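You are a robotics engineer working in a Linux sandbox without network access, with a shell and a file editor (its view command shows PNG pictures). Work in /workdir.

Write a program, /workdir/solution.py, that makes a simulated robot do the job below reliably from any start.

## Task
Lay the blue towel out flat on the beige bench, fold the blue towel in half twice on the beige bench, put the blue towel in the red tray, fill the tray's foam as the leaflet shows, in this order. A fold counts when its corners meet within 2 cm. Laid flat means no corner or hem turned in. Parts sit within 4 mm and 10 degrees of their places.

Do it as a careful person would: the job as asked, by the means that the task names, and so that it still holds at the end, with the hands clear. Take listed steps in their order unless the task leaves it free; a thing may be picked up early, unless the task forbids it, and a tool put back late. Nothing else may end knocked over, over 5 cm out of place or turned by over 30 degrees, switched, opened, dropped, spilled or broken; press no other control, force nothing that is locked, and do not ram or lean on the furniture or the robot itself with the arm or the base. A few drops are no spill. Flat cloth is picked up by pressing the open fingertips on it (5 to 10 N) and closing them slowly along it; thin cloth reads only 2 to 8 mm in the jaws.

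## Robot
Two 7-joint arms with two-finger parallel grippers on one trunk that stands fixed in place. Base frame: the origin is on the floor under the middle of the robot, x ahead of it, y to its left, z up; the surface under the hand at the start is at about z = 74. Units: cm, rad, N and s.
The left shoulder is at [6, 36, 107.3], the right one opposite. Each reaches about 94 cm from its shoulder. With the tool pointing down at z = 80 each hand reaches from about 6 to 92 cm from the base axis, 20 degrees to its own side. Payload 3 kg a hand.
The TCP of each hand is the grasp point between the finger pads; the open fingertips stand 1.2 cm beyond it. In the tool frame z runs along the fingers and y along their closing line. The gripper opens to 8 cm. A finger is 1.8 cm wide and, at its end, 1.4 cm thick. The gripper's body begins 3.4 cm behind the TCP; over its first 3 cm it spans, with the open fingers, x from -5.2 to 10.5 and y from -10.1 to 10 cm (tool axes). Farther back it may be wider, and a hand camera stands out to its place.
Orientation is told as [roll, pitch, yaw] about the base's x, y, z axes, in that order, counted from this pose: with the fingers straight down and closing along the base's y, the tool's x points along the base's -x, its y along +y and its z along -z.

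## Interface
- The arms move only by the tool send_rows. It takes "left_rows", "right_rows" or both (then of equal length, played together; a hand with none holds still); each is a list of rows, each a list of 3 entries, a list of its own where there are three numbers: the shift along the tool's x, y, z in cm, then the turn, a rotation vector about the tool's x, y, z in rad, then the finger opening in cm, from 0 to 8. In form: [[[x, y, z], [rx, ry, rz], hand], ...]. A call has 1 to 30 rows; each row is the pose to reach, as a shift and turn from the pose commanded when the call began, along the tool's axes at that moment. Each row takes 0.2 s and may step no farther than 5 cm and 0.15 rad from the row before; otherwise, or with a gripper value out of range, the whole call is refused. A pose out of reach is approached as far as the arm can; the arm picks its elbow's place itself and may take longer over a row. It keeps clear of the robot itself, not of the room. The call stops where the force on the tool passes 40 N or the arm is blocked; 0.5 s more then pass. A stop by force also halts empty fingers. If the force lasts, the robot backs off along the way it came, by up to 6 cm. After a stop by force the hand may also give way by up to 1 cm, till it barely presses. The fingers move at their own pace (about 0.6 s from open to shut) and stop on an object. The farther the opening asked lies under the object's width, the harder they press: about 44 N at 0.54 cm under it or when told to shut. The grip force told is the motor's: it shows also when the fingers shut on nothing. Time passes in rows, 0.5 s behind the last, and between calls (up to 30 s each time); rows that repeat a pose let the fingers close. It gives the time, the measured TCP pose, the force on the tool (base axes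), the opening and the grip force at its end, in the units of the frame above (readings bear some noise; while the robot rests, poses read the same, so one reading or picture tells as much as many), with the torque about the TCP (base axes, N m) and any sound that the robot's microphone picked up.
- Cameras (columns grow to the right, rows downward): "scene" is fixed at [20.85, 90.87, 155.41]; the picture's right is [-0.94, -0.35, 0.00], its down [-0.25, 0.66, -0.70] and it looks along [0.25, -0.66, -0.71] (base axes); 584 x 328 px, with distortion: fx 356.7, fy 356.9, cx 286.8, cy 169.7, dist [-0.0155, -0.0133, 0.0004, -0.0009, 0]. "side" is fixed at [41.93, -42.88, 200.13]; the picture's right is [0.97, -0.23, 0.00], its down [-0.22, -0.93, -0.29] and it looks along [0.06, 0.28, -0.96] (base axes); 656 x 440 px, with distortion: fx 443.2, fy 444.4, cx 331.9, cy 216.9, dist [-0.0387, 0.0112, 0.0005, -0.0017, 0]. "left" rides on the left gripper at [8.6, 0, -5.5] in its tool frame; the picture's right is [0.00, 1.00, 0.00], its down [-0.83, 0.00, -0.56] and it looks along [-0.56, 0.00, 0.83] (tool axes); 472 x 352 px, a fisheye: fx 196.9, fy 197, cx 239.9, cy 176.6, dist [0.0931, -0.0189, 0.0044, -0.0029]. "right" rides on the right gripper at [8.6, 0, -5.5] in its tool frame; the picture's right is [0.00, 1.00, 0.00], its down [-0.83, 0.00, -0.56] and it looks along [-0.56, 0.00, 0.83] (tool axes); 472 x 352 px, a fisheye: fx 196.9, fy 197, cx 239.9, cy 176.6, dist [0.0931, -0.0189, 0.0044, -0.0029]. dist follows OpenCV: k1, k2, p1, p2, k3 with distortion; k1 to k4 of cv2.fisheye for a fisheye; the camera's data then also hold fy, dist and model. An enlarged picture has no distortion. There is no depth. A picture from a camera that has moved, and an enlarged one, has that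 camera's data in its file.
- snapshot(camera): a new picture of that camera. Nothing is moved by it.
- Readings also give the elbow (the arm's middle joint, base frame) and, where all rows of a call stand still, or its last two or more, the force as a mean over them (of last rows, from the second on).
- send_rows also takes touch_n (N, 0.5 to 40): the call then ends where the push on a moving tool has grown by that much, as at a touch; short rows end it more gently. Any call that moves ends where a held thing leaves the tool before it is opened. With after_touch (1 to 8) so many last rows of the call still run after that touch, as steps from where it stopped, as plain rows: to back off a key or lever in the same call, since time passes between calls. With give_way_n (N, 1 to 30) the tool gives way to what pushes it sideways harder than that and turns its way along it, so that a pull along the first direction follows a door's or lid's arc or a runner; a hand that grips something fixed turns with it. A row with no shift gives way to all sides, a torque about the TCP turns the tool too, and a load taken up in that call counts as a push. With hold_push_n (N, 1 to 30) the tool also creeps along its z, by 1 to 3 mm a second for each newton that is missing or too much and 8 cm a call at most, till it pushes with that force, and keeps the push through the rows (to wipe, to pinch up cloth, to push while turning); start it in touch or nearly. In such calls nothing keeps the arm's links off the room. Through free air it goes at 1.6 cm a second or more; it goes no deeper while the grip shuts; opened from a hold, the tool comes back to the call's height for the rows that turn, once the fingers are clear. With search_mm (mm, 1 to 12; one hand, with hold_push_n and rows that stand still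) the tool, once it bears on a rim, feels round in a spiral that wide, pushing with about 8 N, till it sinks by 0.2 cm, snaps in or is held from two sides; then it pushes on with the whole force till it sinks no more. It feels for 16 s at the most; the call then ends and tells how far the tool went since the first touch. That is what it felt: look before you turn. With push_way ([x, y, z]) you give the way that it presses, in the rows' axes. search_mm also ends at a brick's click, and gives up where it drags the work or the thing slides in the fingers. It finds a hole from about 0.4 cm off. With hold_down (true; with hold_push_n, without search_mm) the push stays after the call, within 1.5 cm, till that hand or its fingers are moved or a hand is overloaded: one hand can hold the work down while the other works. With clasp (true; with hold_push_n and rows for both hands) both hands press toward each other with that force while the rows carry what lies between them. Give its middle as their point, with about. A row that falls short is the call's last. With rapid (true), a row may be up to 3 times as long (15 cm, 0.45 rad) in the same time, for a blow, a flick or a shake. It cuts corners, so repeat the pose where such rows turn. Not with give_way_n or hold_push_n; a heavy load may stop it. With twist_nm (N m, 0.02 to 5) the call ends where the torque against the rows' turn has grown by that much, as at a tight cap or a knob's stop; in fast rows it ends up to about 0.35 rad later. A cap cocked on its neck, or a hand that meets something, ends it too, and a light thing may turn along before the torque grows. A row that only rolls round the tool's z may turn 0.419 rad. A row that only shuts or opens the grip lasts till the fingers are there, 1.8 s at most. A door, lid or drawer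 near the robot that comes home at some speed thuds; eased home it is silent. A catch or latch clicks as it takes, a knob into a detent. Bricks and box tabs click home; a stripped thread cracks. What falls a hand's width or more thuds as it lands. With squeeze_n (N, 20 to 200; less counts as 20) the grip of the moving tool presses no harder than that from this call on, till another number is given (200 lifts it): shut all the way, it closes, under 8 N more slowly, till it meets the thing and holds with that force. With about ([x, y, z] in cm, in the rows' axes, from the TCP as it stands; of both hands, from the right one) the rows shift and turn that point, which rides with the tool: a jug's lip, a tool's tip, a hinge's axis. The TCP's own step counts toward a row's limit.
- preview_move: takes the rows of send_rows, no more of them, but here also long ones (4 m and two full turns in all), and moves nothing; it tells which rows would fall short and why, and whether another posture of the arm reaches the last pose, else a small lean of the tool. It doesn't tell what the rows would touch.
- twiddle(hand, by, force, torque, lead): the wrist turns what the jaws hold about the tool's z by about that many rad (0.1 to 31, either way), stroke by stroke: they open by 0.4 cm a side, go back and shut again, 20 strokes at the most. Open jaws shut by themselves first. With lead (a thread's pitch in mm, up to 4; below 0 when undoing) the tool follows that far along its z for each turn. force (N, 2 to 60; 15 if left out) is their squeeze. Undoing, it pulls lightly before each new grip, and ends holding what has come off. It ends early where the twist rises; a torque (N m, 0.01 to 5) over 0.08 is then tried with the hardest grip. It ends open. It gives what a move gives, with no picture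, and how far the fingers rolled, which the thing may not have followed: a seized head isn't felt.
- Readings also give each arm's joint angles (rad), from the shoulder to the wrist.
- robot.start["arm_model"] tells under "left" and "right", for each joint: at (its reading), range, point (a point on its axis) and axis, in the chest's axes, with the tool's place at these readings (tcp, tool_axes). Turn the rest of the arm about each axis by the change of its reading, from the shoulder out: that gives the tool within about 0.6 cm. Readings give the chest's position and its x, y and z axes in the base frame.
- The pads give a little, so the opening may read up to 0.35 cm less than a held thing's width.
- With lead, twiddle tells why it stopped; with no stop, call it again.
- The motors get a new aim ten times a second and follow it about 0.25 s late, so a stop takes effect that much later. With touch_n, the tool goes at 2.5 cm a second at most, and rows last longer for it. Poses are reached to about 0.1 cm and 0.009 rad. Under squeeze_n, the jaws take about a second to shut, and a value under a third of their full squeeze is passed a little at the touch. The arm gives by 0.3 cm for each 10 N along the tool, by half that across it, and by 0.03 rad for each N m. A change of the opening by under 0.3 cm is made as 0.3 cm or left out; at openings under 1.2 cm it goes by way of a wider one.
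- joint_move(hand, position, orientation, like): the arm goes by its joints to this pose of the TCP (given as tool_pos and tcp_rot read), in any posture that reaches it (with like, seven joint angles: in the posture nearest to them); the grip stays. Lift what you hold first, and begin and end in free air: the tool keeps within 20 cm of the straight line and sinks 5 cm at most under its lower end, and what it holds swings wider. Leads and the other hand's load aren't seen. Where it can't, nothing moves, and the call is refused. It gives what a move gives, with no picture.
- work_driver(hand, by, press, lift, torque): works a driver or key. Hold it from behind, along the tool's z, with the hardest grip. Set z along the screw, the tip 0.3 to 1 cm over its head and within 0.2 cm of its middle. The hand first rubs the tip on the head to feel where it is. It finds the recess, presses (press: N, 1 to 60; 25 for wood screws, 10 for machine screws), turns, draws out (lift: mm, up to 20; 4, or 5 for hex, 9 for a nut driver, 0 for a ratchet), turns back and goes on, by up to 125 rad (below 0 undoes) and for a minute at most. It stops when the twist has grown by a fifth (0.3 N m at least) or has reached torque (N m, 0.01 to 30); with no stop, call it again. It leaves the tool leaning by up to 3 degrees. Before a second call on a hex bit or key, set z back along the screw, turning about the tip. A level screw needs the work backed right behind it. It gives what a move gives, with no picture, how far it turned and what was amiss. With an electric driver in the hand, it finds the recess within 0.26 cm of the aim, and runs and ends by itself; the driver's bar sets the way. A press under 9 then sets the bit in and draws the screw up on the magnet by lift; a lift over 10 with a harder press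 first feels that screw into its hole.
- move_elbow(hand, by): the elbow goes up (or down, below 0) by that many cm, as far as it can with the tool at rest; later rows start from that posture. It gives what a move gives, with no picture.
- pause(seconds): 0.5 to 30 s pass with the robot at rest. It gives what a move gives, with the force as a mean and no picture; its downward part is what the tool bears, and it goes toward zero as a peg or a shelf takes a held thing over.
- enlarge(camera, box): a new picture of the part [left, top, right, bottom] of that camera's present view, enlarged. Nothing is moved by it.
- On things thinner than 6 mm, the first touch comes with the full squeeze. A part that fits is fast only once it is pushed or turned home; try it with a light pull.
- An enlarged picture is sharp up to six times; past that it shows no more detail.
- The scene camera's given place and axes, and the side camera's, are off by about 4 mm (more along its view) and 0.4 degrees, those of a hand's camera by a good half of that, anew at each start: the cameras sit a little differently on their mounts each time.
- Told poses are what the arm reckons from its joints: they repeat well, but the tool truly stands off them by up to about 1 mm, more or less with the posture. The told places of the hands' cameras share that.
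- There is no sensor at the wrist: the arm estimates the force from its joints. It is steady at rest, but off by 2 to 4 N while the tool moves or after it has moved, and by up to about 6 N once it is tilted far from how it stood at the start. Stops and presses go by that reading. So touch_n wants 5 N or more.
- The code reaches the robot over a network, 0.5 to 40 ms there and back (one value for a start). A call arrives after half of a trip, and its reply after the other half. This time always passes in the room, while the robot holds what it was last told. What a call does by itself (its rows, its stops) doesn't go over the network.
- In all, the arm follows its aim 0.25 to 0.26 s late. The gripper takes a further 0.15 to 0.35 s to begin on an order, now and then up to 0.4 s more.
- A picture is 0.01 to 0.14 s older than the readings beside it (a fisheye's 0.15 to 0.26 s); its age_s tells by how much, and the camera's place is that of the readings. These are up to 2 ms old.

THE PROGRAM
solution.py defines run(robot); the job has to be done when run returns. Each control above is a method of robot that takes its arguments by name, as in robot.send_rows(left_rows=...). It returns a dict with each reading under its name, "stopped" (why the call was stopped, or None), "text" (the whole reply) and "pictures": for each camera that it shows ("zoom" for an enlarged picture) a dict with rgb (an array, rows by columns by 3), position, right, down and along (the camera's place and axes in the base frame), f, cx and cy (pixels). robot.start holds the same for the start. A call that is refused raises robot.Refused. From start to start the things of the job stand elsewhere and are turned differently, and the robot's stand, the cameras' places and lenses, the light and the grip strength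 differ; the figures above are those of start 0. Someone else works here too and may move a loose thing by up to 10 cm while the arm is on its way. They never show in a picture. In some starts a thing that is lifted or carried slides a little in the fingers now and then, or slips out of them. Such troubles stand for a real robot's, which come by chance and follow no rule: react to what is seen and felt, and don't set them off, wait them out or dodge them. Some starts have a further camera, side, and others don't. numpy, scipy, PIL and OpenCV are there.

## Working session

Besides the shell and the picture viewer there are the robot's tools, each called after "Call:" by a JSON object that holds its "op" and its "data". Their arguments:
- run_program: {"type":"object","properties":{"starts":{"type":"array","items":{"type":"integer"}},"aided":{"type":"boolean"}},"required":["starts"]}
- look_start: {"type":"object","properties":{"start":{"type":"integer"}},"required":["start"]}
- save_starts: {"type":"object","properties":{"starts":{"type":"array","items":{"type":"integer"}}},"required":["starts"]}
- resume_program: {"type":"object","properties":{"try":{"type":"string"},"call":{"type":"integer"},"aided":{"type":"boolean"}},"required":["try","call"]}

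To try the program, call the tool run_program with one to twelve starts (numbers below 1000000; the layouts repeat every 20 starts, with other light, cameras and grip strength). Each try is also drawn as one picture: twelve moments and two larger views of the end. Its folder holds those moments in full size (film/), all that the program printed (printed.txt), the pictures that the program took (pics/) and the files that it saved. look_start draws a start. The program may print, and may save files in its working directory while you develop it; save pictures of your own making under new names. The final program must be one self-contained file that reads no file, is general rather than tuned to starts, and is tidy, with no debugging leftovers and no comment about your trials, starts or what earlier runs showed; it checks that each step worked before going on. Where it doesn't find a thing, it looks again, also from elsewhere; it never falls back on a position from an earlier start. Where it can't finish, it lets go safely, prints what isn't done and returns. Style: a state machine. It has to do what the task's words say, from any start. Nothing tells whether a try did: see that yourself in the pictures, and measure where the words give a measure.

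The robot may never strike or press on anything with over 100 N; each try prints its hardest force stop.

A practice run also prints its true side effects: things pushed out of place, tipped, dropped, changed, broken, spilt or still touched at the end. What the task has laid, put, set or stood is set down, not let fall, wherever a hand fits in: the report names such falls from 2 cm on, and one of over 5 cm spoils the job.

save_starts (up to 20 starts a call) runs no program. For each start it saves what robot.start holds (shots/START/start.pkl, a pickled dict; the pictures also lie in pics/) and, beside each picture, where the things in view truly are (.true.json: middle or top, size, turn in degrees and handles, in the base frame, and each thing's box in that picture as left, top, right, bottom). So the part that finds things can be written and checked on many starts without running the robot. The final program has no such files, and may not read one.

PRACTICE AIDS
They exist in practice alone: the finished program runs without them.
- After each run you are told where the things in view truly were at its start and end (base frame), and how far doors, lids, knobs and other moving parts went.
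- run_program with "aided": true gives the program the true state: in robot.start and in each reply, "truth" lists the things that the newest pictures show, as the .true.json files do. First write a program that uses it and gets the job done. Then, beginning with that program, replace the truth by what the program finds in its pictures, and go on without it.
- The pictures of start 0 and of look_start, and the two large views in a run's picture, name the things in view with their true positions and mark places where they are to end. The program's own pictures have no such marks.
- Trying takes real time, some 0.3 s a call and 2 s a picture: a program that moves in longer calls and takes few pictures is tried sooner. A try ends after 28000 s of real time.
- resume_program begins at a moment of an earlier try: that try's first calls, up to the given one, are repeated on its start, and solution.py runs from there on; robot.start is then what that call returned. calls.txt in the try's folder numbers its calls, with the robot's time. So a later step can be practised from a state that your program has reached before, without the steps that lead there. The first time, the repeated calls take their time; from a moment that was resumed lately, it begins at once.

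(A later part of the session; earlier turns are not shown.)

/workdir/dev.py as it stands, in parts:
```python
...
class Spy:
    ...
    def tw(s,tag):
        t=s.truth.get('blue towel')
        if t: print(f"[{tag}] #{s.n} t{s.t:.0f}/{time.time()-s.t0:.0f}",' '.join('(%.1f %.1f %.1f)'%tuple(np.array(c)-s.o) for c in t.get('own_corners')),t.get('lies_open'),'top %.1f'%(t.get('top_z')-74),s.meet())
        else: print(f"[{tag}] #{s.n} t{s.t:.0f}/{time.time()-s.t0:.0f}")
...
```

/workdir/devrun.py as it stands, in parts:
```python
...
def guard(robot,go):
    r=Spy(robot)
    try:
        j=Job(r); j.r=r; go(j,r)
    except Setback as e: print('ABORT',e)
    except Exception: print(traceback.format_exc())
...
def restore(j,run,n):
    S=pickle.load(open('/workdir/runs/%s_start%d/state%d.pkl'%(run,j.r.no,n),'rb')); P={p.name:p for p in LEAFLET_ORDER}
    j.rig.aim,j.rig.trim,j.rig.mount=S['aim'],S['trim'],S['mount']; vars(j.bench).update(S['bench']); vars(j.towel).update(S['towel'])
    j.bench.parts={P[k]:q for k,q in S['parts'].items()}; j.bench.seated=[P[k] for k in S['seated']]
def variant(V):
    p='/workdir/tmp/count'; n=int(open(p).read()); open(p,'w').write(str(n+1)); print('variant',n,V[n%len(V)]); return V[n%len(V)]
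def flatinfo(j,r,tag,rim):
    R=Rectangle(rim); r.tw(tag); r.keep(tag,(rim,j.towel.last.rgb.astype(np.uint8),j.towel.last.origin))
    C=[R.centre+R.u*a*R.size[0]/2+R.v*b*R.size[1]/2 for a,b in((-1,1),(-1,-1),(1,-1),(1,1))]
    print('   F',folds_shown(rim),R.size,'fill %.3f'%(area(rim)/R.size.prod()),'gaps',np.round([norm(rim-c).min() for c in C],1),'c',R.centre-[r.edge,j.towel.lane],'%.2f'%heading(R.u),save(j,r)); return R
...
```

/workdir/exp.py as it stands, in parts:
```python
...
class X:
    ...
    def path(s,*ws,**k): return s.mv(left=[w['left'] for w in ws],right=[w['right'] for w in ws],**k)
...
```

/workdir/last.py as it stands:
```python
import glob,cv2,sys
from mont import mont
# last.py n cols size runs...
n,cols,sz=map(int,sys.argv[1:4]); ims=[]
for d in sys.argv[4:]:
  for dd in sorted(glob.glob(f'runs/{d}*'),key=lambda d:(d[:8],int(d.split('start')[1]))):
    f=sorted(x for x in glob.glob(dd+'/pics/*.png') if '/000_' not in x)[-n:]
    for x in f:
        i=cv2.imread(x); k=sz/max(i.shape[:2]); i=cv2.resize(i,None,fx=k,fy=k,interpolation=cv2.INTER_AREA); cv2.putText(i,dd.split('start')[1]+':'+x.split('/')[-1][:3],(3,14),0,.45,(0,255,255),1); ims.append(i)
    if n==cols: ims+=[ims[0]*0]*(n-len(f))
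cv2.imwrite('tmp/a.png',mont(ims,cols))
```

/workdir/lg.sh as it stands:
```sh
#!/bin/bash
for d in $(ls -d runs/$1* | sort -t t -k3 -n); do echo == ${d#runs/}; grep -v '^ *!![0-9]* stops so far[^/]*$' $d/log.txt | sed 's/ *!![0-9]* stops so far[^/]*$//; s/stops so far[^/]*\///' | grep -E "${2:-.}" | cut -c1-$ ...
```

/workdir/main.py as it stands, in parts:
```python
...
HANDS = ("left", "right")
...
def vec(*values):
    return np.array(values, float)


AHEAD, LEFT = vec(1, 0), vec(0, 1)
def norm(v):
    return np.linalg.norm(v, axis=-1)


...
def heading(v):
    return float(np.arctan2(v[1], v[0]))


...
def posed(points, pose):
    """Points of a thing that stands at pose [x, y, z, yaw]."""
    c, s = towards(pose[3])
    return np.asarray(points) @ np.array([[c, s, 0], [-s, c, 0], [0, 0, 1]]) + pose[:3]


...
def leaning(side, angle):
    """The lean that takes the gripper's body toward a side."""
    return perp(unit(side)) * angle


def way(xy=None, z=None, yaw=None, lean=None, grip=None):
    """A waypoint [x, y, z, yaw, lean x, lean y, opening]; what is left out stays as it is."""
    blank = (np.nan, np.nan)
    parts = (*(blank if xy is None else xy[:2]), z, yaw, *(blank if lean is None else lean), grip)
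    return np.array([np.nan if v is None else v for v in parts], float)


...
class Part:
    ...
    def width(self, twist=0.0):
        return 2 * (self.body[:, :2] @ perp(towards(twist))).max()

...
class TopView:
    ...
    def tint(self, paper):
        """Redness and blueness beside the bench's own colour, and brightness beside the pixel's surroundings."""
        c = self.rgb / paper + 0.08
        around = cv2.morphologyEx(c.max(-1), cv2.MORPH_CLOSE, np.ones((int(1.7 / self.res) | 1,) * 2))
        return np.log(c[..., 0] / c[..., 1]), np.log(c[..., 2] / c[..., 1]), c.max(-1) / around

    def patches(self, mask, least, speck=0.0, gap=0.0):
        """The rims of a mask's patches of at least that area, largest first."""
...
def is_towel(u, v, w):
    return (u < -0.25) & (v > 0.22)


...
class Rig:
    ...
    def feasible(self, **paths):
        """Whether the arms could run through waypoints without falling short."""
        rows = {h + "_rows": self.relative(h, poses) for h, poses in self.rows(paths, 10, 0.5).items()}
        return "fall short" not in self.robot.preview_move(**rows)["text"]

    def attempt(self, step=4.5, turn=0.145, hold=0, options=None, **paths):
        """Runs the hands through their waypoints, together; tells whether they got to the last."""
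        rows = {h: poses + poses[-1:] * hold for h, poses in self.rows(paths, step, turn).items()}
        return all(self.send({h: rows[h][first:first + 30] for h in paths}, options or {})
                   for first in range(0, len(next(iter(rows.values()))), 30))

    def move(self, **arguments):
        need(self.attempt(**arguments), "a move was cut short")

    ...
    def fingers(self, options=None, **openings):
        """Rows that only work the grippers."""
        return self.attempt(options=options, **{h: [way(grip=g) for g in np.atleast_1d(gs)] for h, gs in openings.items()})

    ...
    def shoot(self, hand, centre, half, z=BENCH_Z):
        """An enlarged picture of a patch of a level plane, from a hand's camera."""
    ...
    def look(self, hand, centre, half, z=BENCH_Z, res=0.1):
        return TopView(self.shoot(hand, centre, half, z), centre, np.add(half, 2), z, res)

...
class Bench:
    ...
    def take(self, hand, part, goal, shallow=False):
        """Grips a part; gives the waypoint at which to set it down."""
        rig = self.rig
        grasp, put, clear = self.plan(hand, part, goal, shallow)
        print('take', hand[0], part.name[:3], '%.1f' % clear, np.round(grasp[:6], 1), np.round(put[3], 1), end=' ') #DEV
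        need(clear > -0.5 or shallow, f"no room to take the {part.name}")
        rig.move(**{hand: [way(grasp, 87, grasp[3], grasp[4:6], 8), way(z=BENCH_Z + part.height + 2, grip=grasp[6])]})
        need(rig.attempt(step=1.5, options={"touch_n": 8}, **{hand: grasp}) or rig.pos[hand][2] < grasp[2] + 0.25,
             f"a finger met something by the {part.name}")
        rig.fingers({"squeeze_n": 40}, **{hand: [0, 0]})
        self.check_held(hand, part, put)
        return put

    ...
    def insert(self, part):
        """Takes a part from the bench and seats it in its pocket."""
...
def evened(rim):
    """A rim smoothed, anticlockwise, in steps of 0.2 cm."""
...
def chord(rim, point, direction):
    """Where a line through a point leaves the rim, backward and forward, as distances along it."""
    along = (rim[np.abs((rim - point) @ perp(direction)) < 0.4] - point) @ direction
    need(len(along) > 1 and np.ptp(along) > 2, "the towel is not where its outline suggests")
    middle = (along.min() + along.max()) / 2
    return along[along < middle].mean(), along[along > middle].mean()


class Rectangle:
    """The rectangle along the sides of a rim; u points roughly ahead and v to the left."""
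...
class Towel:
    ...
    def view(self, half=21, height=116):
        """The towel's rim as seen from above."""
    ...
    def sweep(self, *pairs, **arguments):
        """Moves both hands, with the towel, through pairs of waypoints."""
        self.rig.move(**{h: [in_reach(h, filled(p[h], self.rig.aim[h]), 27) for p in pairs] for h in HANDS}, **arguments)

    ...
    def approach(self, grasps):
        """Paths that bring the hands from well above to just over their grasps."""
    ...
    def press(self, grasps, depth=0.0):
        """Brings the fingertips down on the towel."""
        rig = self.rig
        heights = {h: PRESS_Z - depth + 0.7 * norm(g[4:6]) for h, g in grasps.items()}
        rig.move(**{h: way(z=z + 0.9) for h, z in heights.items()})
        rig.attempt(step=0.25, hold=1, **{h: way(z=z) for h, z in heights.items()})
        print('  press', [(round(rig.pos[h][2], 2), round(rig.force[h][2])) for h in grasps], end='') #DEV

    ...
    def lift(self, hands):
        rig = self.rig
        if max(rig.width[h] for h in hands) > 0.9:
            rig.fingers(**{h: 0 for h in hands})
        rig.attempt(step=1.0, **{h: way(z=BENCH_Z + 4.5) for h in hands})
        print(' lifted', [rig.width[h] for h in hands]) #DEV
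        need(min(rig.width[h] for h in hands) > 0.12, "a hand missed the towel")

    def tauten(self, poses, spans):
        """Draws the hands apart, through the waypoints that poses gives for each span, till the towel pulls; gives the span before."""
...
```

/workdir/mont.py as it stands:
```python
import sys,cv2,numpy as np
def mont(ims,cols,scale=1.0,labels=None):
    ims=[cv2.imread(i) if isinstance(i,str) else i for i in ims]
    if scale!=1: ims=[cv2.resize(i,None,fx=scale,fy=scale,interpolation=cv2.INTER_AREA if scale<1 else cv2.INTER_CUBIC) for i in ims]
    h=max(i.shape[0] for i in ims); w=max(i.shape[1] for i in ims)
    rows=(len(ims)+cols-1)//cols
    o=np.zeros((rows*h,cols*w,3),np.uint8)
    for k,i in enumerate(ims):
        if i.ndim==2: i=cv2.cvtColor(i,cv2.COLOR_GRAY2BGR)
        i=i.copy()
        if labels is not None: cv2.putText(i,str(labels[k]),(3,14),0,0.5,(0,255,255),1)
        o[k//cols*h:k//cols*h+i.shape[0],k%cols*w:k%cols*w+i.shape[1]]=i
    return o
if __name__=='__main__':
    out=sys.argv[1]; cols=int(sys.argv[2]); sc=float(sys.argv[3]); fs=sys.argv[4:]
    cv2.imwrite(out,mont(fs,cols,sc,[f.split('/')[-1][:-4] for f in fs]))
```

Call:
{"op": "resume_program", "data": {"try": "041_start153", "call": 69, "aided": true}}

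```text
start 153: the program ran to its end; ended at 171 s after 25 calls; force stops 0; side effects: none; picture: runs/043_start153/film.png
truly, at the start (base frame, cm): blue towel middle [61.5, -11.7, 75.9], its own corners [[65.2, -10.1, 74.1], [70.9, -15.6, 75.6], [65.6, -23.0, 75.1], [52.7, -3.4, 74.1]], 31% lying open; beige bench top [59.7, -7.0, 74.0], turned -90.0 degrees; red tray top [63.0, -39.0, 74.4], turned -90.0 degrees; grease tin middle [50.2, 22.5, 75.8], turned 7.0 degrees; oil bottle middle [42.0, 32.1, 78.3], turned -12.0 degrees; threadlock bottle middle [61.6, 21.7, 77.5], turned 20.0 degrees; bit case middle [49.5, 34.5, 76.1], turned -66.0 degrees; earplug case middle [62.0, 33.5, 76.0], turned 24.0 degrees; air coupling middle [41.5, 38.9, 76.1], turned 105.0 degrees; leaflet middle [75.8, 31.4, 88.3], turned -94.0 degrees; red tray middle [56.5, -39.0, 75.5], turned -90.0 degrees
truly, at the end (base frame, cm): blue towel middle [52.6, -4.7, 75.2], its own corners [[61.1, -12.1, 74.2], [57.1, -15.6, 74.1], [54.7, -10.7, 74.1], [57.4, -4.8, 74.1]], 28% lying open; beige bench top [59.7, -7.0, 74.0], turned -90.0 degrees; red tray top [63.0, -46.3, 74.4], turned -90.0 degrees; grease tin middle [50.2, 22.5, 75.8], turned 7.0 degrees; oil bottle middle [42.0, 32.1, 78.3], turned -12.0 degrees; threadlock bottle middle [61.6, 21.7, 77.5], turned 20.0 degrees; bit case middle [49.5, 34.5, 76.1], turned -66.0 degrees; earplug case middle [62.0, 33.5, 76.0], turned 24.0 degrees; air coupling middle [41.5, 38.9, 76.1], turned 105.0 degrees; leaflet middle [75.8, 31.4, 88.3], turned -94.0 degrees; red tray middle [56.5, -46.2, 75.5], turned -90.0 degrees
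```

Call:
{"op": "resume_program", "data": {"try": "041_start151", "call": 82, "aided": true}}

```text
start 151: the program ran to its end; ended at 197 s after 25 calls; force stops 0; side effects: none; picture: runs/044_start151/film.png
truly, at the start (base frame, cm): blue towel middle [54.0, -8.9, 76.1], its own corners [[58.1, -9.2, 74.1], [62.0, -15.4, 75.5], [52.7, -20.8, 74.1], [46.8, 2.0, 74.1]], 31% lying open; beige bench top [54.7, -7.0, 74.0], turned -90.0 degrees; red tray top [58.0, -39.0, 74.4], turned -90.0 degrees; grease tin middle [57.8, 27.8, 75.8], turned -38.0 degrees; oil bottle middle [34.1, 21.8, 78.3], turned 126.0 degrees; threadlock bottle middle [33.4, 8.6, 77.5], turned -24.0 degrees; bit case middle [34.2, 37.1, 76.1], turned -61.0 degrees; earplug case middle [43.2, 28.3, 76.0], turned -23.0 degrees; air coupling middle [44.8, 21.2, 76.1], turned 3.0 degrees; leaflet middle [71.4, 31.5, 88.3], turned -90.0 degrees; red tray middle [51.5, -39.0, 75.5], turned -90.0 degrees
truly, at the end (base frame, cm): blue towel middle [48.7, -5.1, 75.2], its own corners [[55.5, -15.0, 74.1], [53.9, -14.5, 74.1], [48.7, -5.7, 74.1], [54.3, -3.5, 74.1]], 28% lying open; beige bench top [54.7, -7.0, 74.0], turned -90.0 degrees; red tray top [58.0, -46.2, 74.4], turned -90.0 degrees; grease tin middle [57.8, 27.8, 75.8], turned -38.0 degrees; oil bottle middle [34.1, 21.8, 78.3], turned 126.0 degrees; threadlock bottle middle [55.0, 17.7, 77.5], turned -24.0 degrees; bit case middle [34.2, 37.1, 76.1], turned -61.0 degrees; earplug case middle [43.2, 28.3, 76.0], turned -23.0 degrees; air coupling middle [44.8, 21.2, 76.1], turned 3.0 degrees; leaflet middle [71.4, 31.5, 88.3], turned -90.0 degrees
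```

```bash
cd /workdir; ./lg.sh 04[2-4]; python last.py 3 9 220 042 043 044
```

```text
== 044_start151
variant 2 {'slide': 2.0, 'inset': 0.95}
  press [(75.69, 11)] hem [-2.    0.03]
  press [(75.54, 8), (75.69, 9)] lifted [0.22, 0.23]
[fold2] #23 t197/233 (24.5 12.5 0.1) (22.9 13.0 0.1) (17.8 21.8 0.1) (23.3 24.0 0.1) 0.28 top 4.2 meet 6.0
   F 2 [16.99 17.77] fill 1.013 gaps [3.  0.1 0.9 0.2] c [16.83  9.16] -0.03 @23 t197
== 043_start153
variant 1 {'slide': 2.0, 'inset': 0.95}
  press [(75.7, 11)] hem [ 0.05 -0.  ]
  press [(75.5, 8), (75.61, 8)] lifted [0.21, 0.2]
[fold2] #23 t171/131 (25.1 15.4 0.2) (21.1 11.9 0.1) (18.8 16.8 0.1) (21.4 22.7 0.1) 0.28 top 3.8 meet 5.5
   F None [17.87 18.22] fill 0.971 gaps [2.7 0.2 2.6 0.9] c [15.62  9.53] 0.04 @23 t171
== 042_start158
variant 0 {'slide': 2.0, 'inset': 0.95}
  press [(75.36, 10), (75.41, 5)] lifted [0.23, 0.25]
  span 30.5 [4 4 4 8]
[fold1] #19 t213/127 (29.2 29.2 1.2) (29.2 -4.4 0.3) (29.1 -4.6 0.2) (29.2 29.1 1.0) 0.51 top 1.2 meet 0.2
   F 1 [16.5  33.03] fill 1.003 gaps [0.1 0.1 0.3 0.3] c [21.23  0.  ] -0.00 @19 t213
  press [(75.68, 10)] hem [ 0.2 -0. ]
  press [(75.5, 11), (75.61, 8)] lifted [0.19, 0.49]
[fold2] #39 t257/339 (29.6 5.4 1.3) (24.3 5.9 0.1) (28.9 4.7 0.6) (29.5 5.0 1.4) 0.26 top 2.6 MEET 5.3
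   F 2 [16.7  16.29] fill 0.995 gaps [1.2 0.2 0.2 0.4] c [21.22  0.29] 0.03 @39 t257
```

View /workdir/tmp/a.png

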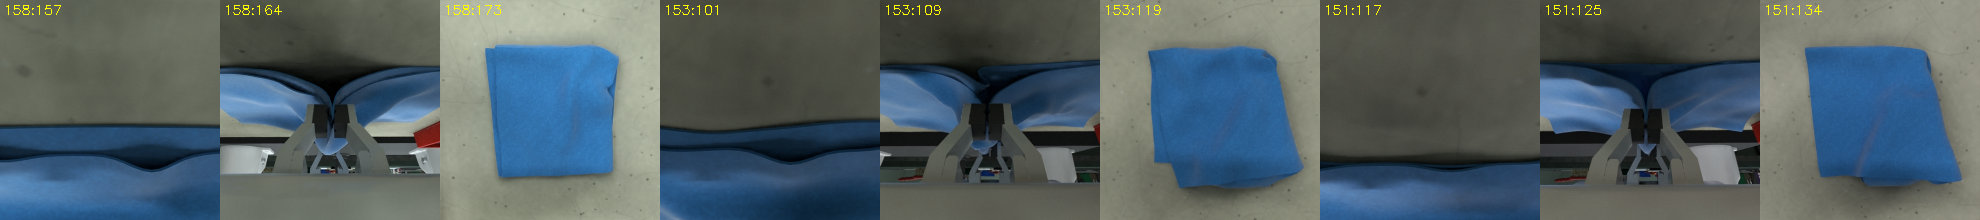

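```bash
cd /workdir; ls runs | sed -n '/^02[0-9]/p;/^03[0-3]/p' | tr '\n' ' '; for n in 019 020 021 022 023 024 025 026 027 029 030 031; do for d in runs/${n}_start93; do [ -d $d ] && echo "== $n" && grep -E "variant|scoop|lifted|fold2|spread|ABORT" $d/log.txt | cut -c1-150; done; done
```

```text
020_start93 021_start93 022_start93 023_start93 024_start93 025_start93 026_start93 027_start93 028_start93 029_start93 030_start93 031_start93 032_start93 033_start93 == 019
== 020
variant 0 {'k': 'drag', 'D': 6}
   pressed [(75.5, 3.2)] shut [(0.2, 75.49)] lifted [0.2]
[fold2] #22 t128/230 (16.5 24.8 0.4) (15.6 23.7 0.4) (13.0 23.2 0.2) (11.9 26.8 1.8) 0.28 top 3.2
== 021
variant 1 {'k': 'obl', 'a': 0.8, 'g': 5.5}
   pressed [(75.51, 2.6)] shut [(0.2, 75.5)] lifted [0.2]
[fold2] #25 t129/237 (25.5 23.8 0.1) (22.9 21.7 0.1) (14.8 21.6 0.1) (15.8 30.9 1.5) 0.3 top 4.0
== 022
variant 2 {'k': 'obl', 'a': 1.57, 'g': 4.6}
   pressed [(75.51, 2.6)] shut [(0.2, 75.5)] lifted [0.2]
ABORT move
== 023
variant 3 {'k': 'pull'}
   pressed [(75.51, 2.8)] shut [(0.2, 75.5)] lifted [0.2]
 shut [(0.13, 75.48)] lifted [0.13]
[fold2] #25 t129/170 (20.0 26.7 0.1) (23.8 22.6 0.1) (11.4 19.1 0.1) (7.6 29.8 1.3) 0.32 top 3.8
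== 024
variant 4 {'k': 'drape'}
ABORT move
== 025
variant 0 {'g': 8, 'zb': 76.2, 'zp': 75.9}
   pressed [(75.51, 4.5)] shut [(0.35, 75.55)] lifted [0.33]
ABORT move
== 026
variant 1 {'g': 5.5, 'zb': 76.2, 'zp': 75.35}
   pressed [(75.53, 2.5)] shut [(0.4, 75.53)] lifted [0.2]
ABORT move
== 027
   pressed [(75.36, 3.6), (75.43, 6.0)] shut [(0.22, 75.4), (0.42, 75.46)] lifted [0.22, 0.24]
   pressed [(75.7, 9.4), (75.49, 6.4)] shut [(0.0, 75.71), (0.22, 75.5)] lifted [0.0, 0.2]
ABORT miss
== 029
variant 1 twist
   scoop 75.43 6.0 shut 0.33
 shut [(0.0, 75.34)] lifted [0.0]
ABORT miss
== 030
variant 2 ridge
   scoop 75.43 6.0 shut 0.33
 shut [(0.59, 75.82), (0.0, 75.34)] lifted [0.31, 0.0]
ABORT miss
== 031
variant 0 hang
   scoop 75.51 5.6 shut 1.21 again 1.21
ABORT move
```

```bash
cd /workdir; python last.py 4 8 245 029 030 031; for n in 031 032 033; do echo == $n; cut -c1-170 runs/${n}_start93/log.txt; done
```

```text
== 031
variant 0 hang
[sq] #1 t0/2 (23.9 24.7 0.8) (23.6 23.3 0.1) (23.6 23.8 0.3) (22.2 23.0 0.8) 0.25 top 2.2
   scoop 75.51 5.6 shut 1.21 again 1.21
[up] #8 t138/31 (22.9 20.1 4.0) (20.8 15.9 2.2) (21.2 18.4 2.3) (20.6 21.7 3.5) 0.1 top 19.7
ABORT move
== 032
variant 1 drag
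[sq] #1 t0/2 (23.9 24.7 0.8) (23.6 23.3 0.1) (23.6 23.8 0.3) (22.2 23.0 0.8) 0.25 top 2.2
   scoop 75.52 6.8 shut 1.21 again 1.21
[up] #7 t139/50 (33.6 16.6 0.2) (31.3 17.1 0.1) (31.3 17.5 0.3) (30.3 16.2 1.0) 0.18 top 11.7
ABORT move
== 033
variant 2 corner
[sq] #1 t0/3 (23.9 24.7 0.8) (23.6 23.3 0.1) (23.6 23.8 0.3) (22.2 23.0 0.8) 0.25 top 2.2
   scoop 75.48 6.2  !!4 stopped in row 3 (right hand):  limit at 40 N
 shut 2.33 again 0.37
[up] #7 t139/48 (18.6 19.8 6.7) (21.8 14.9 4.8) (17.0 18.9 5.3) (19.1 20.7 6.8) 0.1 top 26.3
[tray] #16 t154/117 (30.2 -3.5 1.4) (36.0 -8.0 0.6) (29.2 -2.7 0.5) (29.1 -2.6 2.3) 0.25 top 4.8
spread 8.76
```

View /workdir/tmp/a.png

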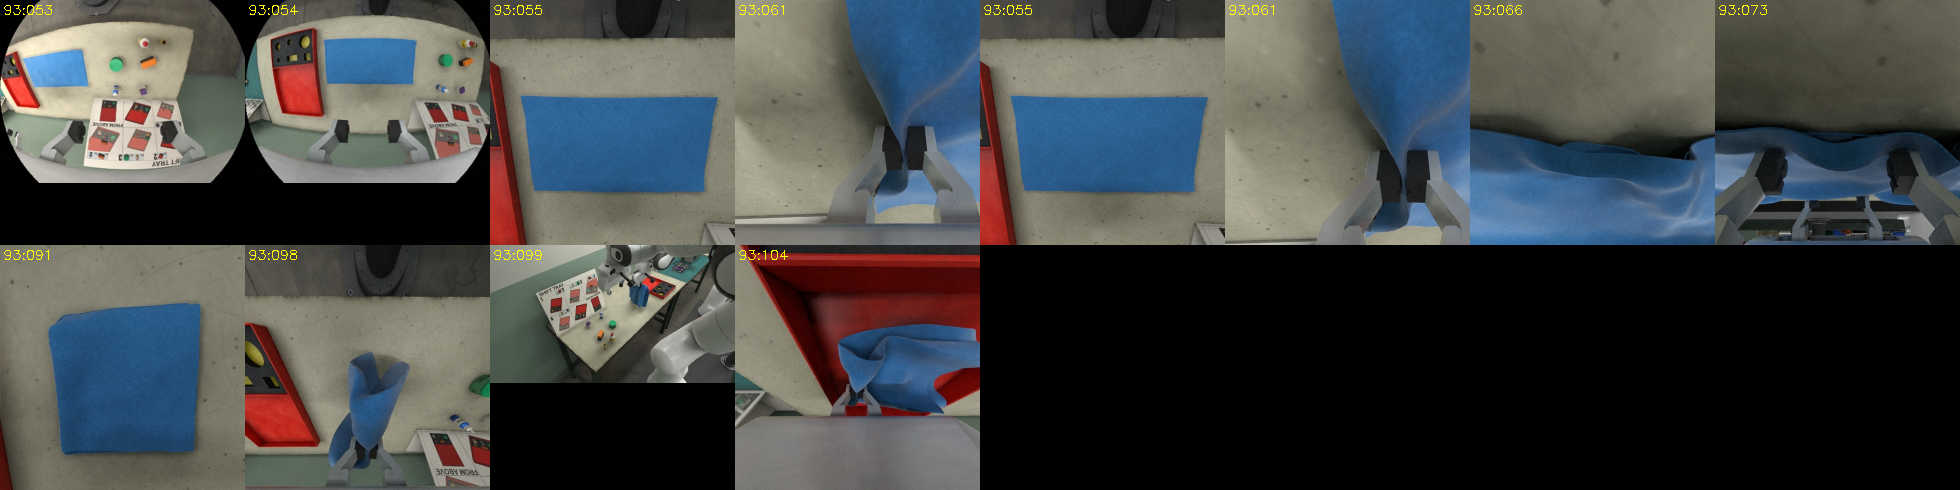

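```bash
cd /workdir; cat > solution.py <<'E'
import sys
sys.path.insert(0,'/workdir')
from devrun import *
def run(robot): guard(robot,go)
def go(j,r):
    t=j.towel; rig=j.rig; n={158:100,153:69,144:105,151:82,159:95}[r.no]; restore(j,'041',n)
    V=variant([dict(g=3.4,tw=0),dict(g=3.4,tw=1.57),dict(g=4.4,tw=0)])
    v=rig.look('right',t.centre,21,74.2); rim=evened(v.patches(is_towel(*v.tint(j.bench.paper['right'])),30)[0])
    box=Rectangle(rim); u=box.u; crease,hem=(box.centre+u*d for d in chord(rim,box.centre,u)); turn=heading(box.v); g=V['g']
    far=way(hem+u*(.5-g/2),None,np.pi/2+heading(u),leaning(u,.05),g)
    rig.move(**t.approach({'right':far})); t.press({'right':far},-.05)
    rig.attempt(options={'squeeze_n':200},right=[way(far[:2]-u*(g-max(q,.4))/2,rig.pos['right'][2]-.08-.025*(g-q),grip=q) for q in (*np.linspace(g,1.4,4)[1:],0,0,0)])
    print(' scoop',rig.width['right'])
    rig.move(right=[way(z=76.2),way(lean=leaning(u,.33),yaw=far[3]+V['tw'])]); rig.shoot('right',hem,5,75); r.tw('scooped')
    for nl in(.15,.25,.33):
        near=way(crease+u*.9,None,-np.pi/2+turn,leaning(-u,nl),4.6)
        P=t.approach({'left':near})
        ok=rig.feasible(left=P['left']+[way(z=75.5)]); print(nl,ok,end=';')
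        if ok: break
    else: print('dist',norm(near[:2]-rig.aim['right'][:2])); return
    rig.move(**P); t.press({'left':near}); rig.fingers(left=[3.8,3,2.2,1.4,0,0,0]); t.lift(HANDS)
    A={h:rig.aim[h].copy() for h in HANDS}; mid=(A['left'][:2]+A['right'][:2])/2; start=vec(max(62,j.bench.edge+32),t.lane)
    def held(c,z,k,d=0):
        R=lambda p:posed([*p,0],vec(0,0,0,-turn*k))[:2]
        return {h:way(c+R((a[:2]-mid)*(1+d/13)),z,a[3]-turn*k,R(a[4:6])) for h,a in A.items()}
    t.sweep(held(mid,86,0,-.3),step=2.5); t.sweep(*(held(mid+(start-mid)*k,93,k,-.3) for k in np.linspace(0,1,5)))
    d=t.tauten(lambda d:held(start,93,1,d),(-.3,.3,.9,1.5,2.1)); r.snapshot(camera='scene'); r.snapshot(camera='left'); r.tw('up')
    t.sweep(*(held(start-AHEAD*x,z,1,d) for x,z in((0,91.5),(1,90),(8,87.3),(11,85.2),(19.5,78.5),(23,76.8))),step=2)
    rig.attempt(step=.3,**{h:way(z=76.1) for h in HANDS}); r.tw('down')
    K=np.linspace(.2,1,5)
    rig.attempt(hold=1,left=[way(rig.aim['left'][:2]-AHEAD*2*k,76.2,grip=4*k) for k in K],right=[way(rig.aim['right'][:2]-(AHEAD if V['tw'] else LEFT)*1.7*k,76.2,grip=3.6*k) for k in K])
    t.centre=start-AHEAD*15.5; rim=t.view(13,105); flatinfo(j,r,'fold2',rim)
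E
echo 0 > tmp/count
```

```text
(no output)
```

Call:
{"op": "resume_program", "data": {"try": "041_start153", "call": 69, "aided": true}}

```text
start 153: the program ran to its end; ended at 169 s after 31 calls; force stops 0; side effects: none; picture: runs/045_start153/film.png
truly, at the start (base frame, cm): blue towel middle [61.5, -11.7, 75.9], its own corners [[65.2, -10.1, 74.1], [70.9, -15.6, 75.6], [65.6, -23.0, 75.1], [52.7, -3.4, 74.1]], 31% lying open; beige bench top [59.7, -7.0, 74.0], turned -90.0 degrees; red tray top [63.0, -39.0, 74.4], turned -90.0 degrees; grease tin middle [50.2, 22.5, 75.8], turned 7.0 degrees; oil bottle middle [42.0, 32.1, 78.3], turned -12.0 degrees; threadlock bottle middle [61.6, 21.7, 77.5], turned 20.0 degrees; bit case middle [49.5, 34.5, 76.1], turned -66.0 degrees; earplug case middle [62.0, 33.5, 76.0], turned 24.0 degrees; air coupling middle [41.5, 38.9, 76.1], turned 105.0 degrees; leaflet middle [75.8, 31.4, 88.3], turned -94.0 degrees; red tray middle [56.5, -39.0, 75.5], turned -90.0 degrees
truly, at the end (base frame, cm): blue towel middle [50.2, -17.6, 74.6], its own corners [[59.6, -24.6, 75.2], [50.7, -29.7, 74.1], [58.4, -24.7, 74.1], [59.1, -24.4, 74.8]], 30% lying open; beige bench top [59.7, -7.0, 74.0], turned -90.0 degrees; red tray top [63.0, -46.3, 74.4], turned -90.0 degrees; grease tin middle [50.2, 22.5, 75.8], turned 7.0 degrees; oil bottle middle [42.0, 32.1, 78.3], turned -12.0 degrees; threadlock bottle middle [61.6, 21.7, 77.5], turned 20.0 degrees; bit case middle [49.5, 34.5, 76.1], turned -66.0 degrees; earplug case middle [62.0, 33.5, 76.0], turned 24.0 degrees; air coupling middle [41.5, 38.9, 76.1], turned 105.0 degrees; leaflet middle [75.8, 31.4, 88.3], turned -94.0 degrees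; red tray middle [56.5, -46.2, 75.5], turned -90.0 degrees
```

Call:
{"op": "resume_program", "data": {"try": "041_start153", "call": 69, "aided": true}}

```text
start 153: the program ran to its end; ended at 145 s after 16 calls; force stops 0; side effects: shift towel is still touched; picture: runs/046_start153/film.png
truly, at the start (base frame, cm): blue towel middle [61.5, -11.7, 75.9], its own corners [[65.2, -10.1, 74.1], [70.9, -15.6, 75.6], [65.6, -23.0, 75.1], [52.7, -3.4, 74.1]], 31% lying open; beige bench top [59.7, -7.0, 74.0], turned -90.0 degrees; red tray top [63.0, -39.0, 74.4], turned -90.0 degrees; grease tin middle [50.2, 22.5, 75.8], turned 7.0 degrees; oil bottle middle [42.0, 32.1, 78.3], turned -12.0 degrees; threadlock bottle middle [61.6, 21.7, 77.5], turned 20.0 degrees; bit case middle [49.5, 34.5, 76.1], turned -66.0 degrees; earplug case middle [62.0, 33.5, 76.0], turned 24.0 degrees; air coupling middle [41.5, 38.9, 76.1], turned 105.0 degrees; leaflet middle [75.8, 31.4, 88.3], turned -94.0 degrees; red tray middle [56.5, -39.0, 75.5], turned -90.0 degrees
truly, at the end (base frame, cm): blue towel middle [53.0, -16.1, 75.3], its own corners [[59.3, -5.4, 74.6], [63.3, -25.4, 74.1], [60.3, -30.0, 74.6], [59.6, -2.7, 75.4]], 40% lying open; beige bench top [59.7, -7.0, 74.0], turned -90.0 degrees; red tray top [63.0, -46.3, 74.4], turned -90.0 degrees; grease tin middle [50.2, 22.5, 75.8], turned 7.0 degrees; oil bottle middle [42.0, 32.1, 78.3], turned -12.0 degrees; threadlock bottle middle [61.6, 21.7, 77.5], turned 20.0 degrees; bit case middle [49.5, 34.5, 76.1], turned -66.0 degrees; earplug case middle [62.0, 33.5, 76.0], turned 24.0 degrees; air coupling middle [41.5, 38.9, 76.1], turned 105.0 degrees; red tray middle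 [56.5, -46.2, 75.5], turned -90.0 degrees
```

```bash
cd /workdir; ./lg.sh 04[5-6]; python last.py 4 4 400 045 046
```

```text
== 045_start153
variant 0 {'g': 3.4, 'tw': 0}
  press [(75.38, 7)] scoop 0.92
[scooped] #7 t134/25 (23.9 27.0 1.3) (24.5 -0.9 0.1) (23.3 -3.4 0.4) (22.9 27.7 1.3) 0.46 top 2.7 meet 2.8
0.15 False;0.25 True;  press [(75.53, 8)] lifted [0.32, 0.3]
  span 0.9 [0 0 6]
[up] #21 t156/147 (36.5 3.2 3.8) (30.0 0.1 7.7) (32.5 3.5 2.1) (35.6 5.3 3.2) 0.11 top 19.4 MEET 7.6
[down] #23 t161/180 (23.8 3.1 1.1) (14.3 -1.5 0.1) (22.4 3.0 0.1) (23.2 3.3 0.8) 0.27 top 2.7 meet 0.9
[fold2] #29 t169/206 (23.6 2.9 1.2) (14.8 -2.2 0.1) (22.4 2.8 0.1) (23.1 3.1 0.8) 0.3 top 3.1 meet 0.8
   F None [17.39 19.04] fill 0.988 gaps [1.2 0.9 3.4 0.6] c [13.8  -2.27] -0.10 @29 t169
== 046_start153
variant 1 {'g': 3.4, 'tw': 1.57}
  press [(75.37, 8)] scoop 0.65
[scooped] #7 t136/51 (23.1 23.0 1.0) (27.1 1.2 0.1) (24.1 -2.9 0.7) (23.1 25.6 1.6) 0.4 top 3.5 meet 5.1
0.15 False;0.25 True;  press [(75.41, 4)] lifted [0.0, 0.29]
ABORT a hand missed the towel
```

View /workdir/tmp/a.png

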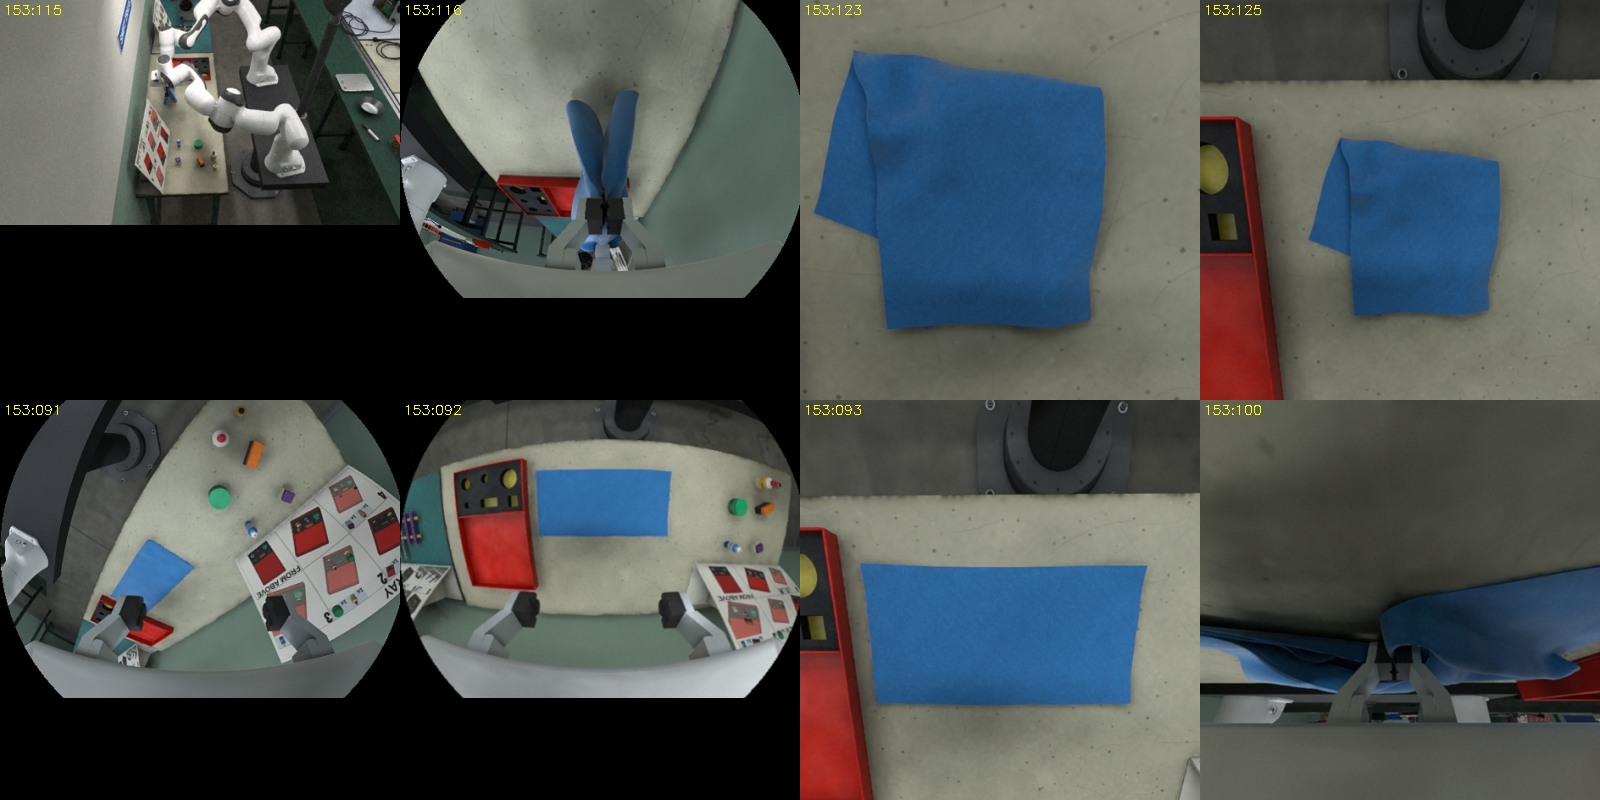

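```bash
cd /workdir; cat > solution.py <<'E'
import sys
sys.path.insert(0,'/workdir')
from devrun import *
def run(robot): guard(robot,go)
def go(j,r):
    t=j.towel; rig=j.rig; n={158:100,153:69,144:105,151:82,159:95}[r.no]; restore(j,'041',n)
    V=variant([[(0,.33,4.6,.4,1.6),(-10,0,4.6,.3,1.6),(10,0,7.5,.3,1.6)],[(0,0,8,.0,1.2),(-11,.33,7,.2,1.2),(11,0,3,.4,1.2)]])
    v=rig.look('right',t.centre,21,74.2); rim=evened(v.patches(is_towel(*v.tint(j.bench.paper['right'])),30)[0])
    box=Rectangle(rim); u=box.u; crease,hem=(box.centre+u*d for d in chord(rim,box.centre,u)); turn=heading(box.v)
    for y,lean,g,depth,ins in V:
        far=way(hem-u*ins+box.v*y,None,np.pi/2+turn,leaning(u,lean),g)
        rig.move(**t.approach({'right':far})); t.press({'right':far},depth)
        for q in (np.linspace(g,1.4,9)[1:5],np.linspace(g,1.4,9)[5:],[0,0,0]):
            rig.fingers({'squeeze_n':200},right=q); print(' ',rig.width['right'],round(rig.force['right'][2]),end='')
        rig.attempt(step=1,hold=1,right=way(z=77.2)); print(' ->',(y,lean,g,depth),rig.width['right']); rig.shoot('right',far,5,75.5)
        rig.attempt(step=1,right=way(z=76)); rig.fingers(right=[2,3,4,5]); rig.move(right=way(z=80))
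E
echo 0 > tmp/count
```

```text
(no output)
```

Call:
{"op": "resume_program", "data": {"try": "041_start153", "call": 69}}

```text
start 153: the program ran to its end; ended at 180 s after 36 calls; force stops 0; side effects: none; picture: runs/047_start153/film.png
truly, at the start (base frame, cm): blue towel middle [61.5, -11.7, 75.9], its own corners [[65.2, -10.1, 74.1], [70.9, -15.6, 75.6], [65.6, -23.0, 75.1], [52.7, -3.4, 74.1]], 31% lying open; beige bench top [59.7, -7.0, 74.0], turned -90.0 degrees; red tray top [63.0, -39.0, 74.4], turned -90.0 degrees; grease tin middle [50.2, 22.5, 75.8], turned 7.0 degrees; oil bottle middle [42.0, 32.1, 78.3], turned -12.0 degrees; threadlock bottle middle [61.6, 21.7, 77.5], turned 20.0 degrees; bit case middle [49.5, 34.5, 76.1], turned -66.0 degrees; earplug case middle [62.0, 33.5, 76.0], turned 24.0 degrees; air coupling middle [41.5, 38.9, 76.1], turned 105.0 degrees; leaflet middle [75.8, 31.4, 88.3], turned -94.0 degrees; red tray middle [56.5, -39.0, 75.5], turned -90.0 degrees
truly, at the end (base frame, cm): blue towel middle [52.4, -15.4, 74.4], its own corners [[62.0, -4.9, 74.1], [62.0, -30.0, 74.1], [58.8, -32.4, 74.6], [58.6, 0.8, 75.5]], 51% lying open; beige bench top [59.7, -7.0, 74.0], turned -90.0 degrees; red tray top [63.0, -46.3, 74.4], turned -90.0 degrees; grease tin middle [50.2, 22.5, 75.8], turned 7.0 degrees; oil bottle middle [42.0, 32.1, 78.3], turned -12.0 degrees; threadlock bottle middle [61.6, 21.7, 77.5], turned 20.0 degrees; bit case middle [49.5, 34.5, 76.1], turned -66.0 degrees; earplug case middle [62.0, 33.5, 76.0], turned 24.0 degrees; air coupling middle [41.5, 38.9, 76.1], turned 105.0 degrees; leaflet middle [75.8, 31.4, 88.3], turned -94.0 degrees; red tray middle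 [56.5, -46.2, 75.5], turned -90.0 degrees
```

Call:
{"op": "resume_program", "data": {"try": "041_start153", "call": 69, "aided": true}}

```text
start 153: the program ran to its end; ended at 181 s after 36 calls; force stops 0; side effects: none; picture: runs/048_start153/film.png
truly, at the start (base frame, cm): blue towel middle [61.5, -11.7, 75.9], its own corners [[65.2, -10.1, 74.1], [70.9, -15.6, 75.6], [65.6, -23.0, 75.1], [52.7, -3.4, 74.1]], 31% lying open; beige bench top [59.7, -7.0, 74.0], turned -90.0 degrees; red tray top [63.0, -39.0, 74.4], turned -90.0 degrees; grease tin middle [50.2, 22.5, 75.8], turned 7.0 degrees; oil bottle middle [42.0, 32.1, 78.3], turned -12.0 degrees; threadlock bottle middle [61.6, 21.7, 77.5], turned 20.0 degrees; bit case middle [49.5, 34.5, 76.1], turned -66.0 degrees; earplug case middle [62.0, 33.5, 76.0], turned 24.0 degrees; air coupling middle [41.5, 38.9, 76.1], turned 105.0 degrees; leaflet middle [75.8, 31.4, 88.3], turned -94.0 degrees; red tray middle [56.5, -39.0, 75.5], turned -90.0 degrees
truly, at the end (base frame, cm): blue towel middle [52.3, -16.2, 74.4], its own corners [[62.2, -2.4, 74.2], [61.2, -29.5, 75.2], [59.1, -31.2, 74.8], [59.3, -0.2, 75.4]], 50% lying open; beige bench top [59.7, -7.0, 74.0], turned -90.0 degrees; red tray top [63.0, -46.3, 74.4], turned -90.0 degrees; grease tin middle [50.2, 22.5, 75.8], turned 7.0 degrees; oil bottle middle [42.0, 32.1, 78.3], turned -12.0 degrees; threadlock bottle middle [61.6, 21.7, 77.5], turned 20.0 degrees; bit case middle [49.5, 34.5, 76.1], turned -66.0 degrees; earplug case middle [62.0, 33.5, 76.0], turned 24.0 degrees; air coupling middle [41.5, 38.9, 76.1], turned 105.0 degrees; leaflet middle [75.8, 31.4, 88.3], turned -94.0 degrees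; red tray middle [56.5, -46.2, 75.5], turned -90.0 degrees
```

```bash
cd /workdir; ./lg.sh 04[7-8]; python last.py 3 6 320 047 048
```

```text
== 047_start153
variant 0 [(0, 0.33, 4.6, 0.4, 1.6), (-10, 0, 4.6, 0.3, 1.6), (10, 0, 7.5, 0.3, 1.6)]
  press [(75.67, 22)]  3.01 21  1.51 20  0.7 20 -> (0, 0.33, 4.6, 0.4) 0.24
  press [(75.49, 17)]  !!16 stopped in row 4 (right hand): the held thing left the tool
  2.95 17  1.4 4  0.24 5 -> (-10, 0, 4.6, 0.3) 0.24
  press [(75.49, 20)]  !!27 stopped in row 4 (right hand): the held thing left the tool
  4.2 19  1.38 4  0.26 4 -> (10, 0, 7.5, 0.3) 0.26
== 048_start153
variant 1 [(0, 0, 8, 0.0, 1.2), (-11, 0.33, 7, 0.2, 1.2), (11, 0, 3, 0.4, 1.2)]
  press [(75.48, 10)]  4.67 9  1.33 8  0.46 9 -> (0, 0, 8, 0.0) 0.43
  press [(75.64, 16)]  !!16 stopped in row 4 (right hand): the held thing left the tool
  4.06 15  1.38 5  0.48 5 -> (-11, 0.33, 7, 0.2) 0.45
  press [(75.46, 21)]  !!27 stopped in row 2 (right hand): the held thing left the tool
  2.59 20  1.43 2  0.0 3 -> (11, 0, 3, 0.4) 0.0
```

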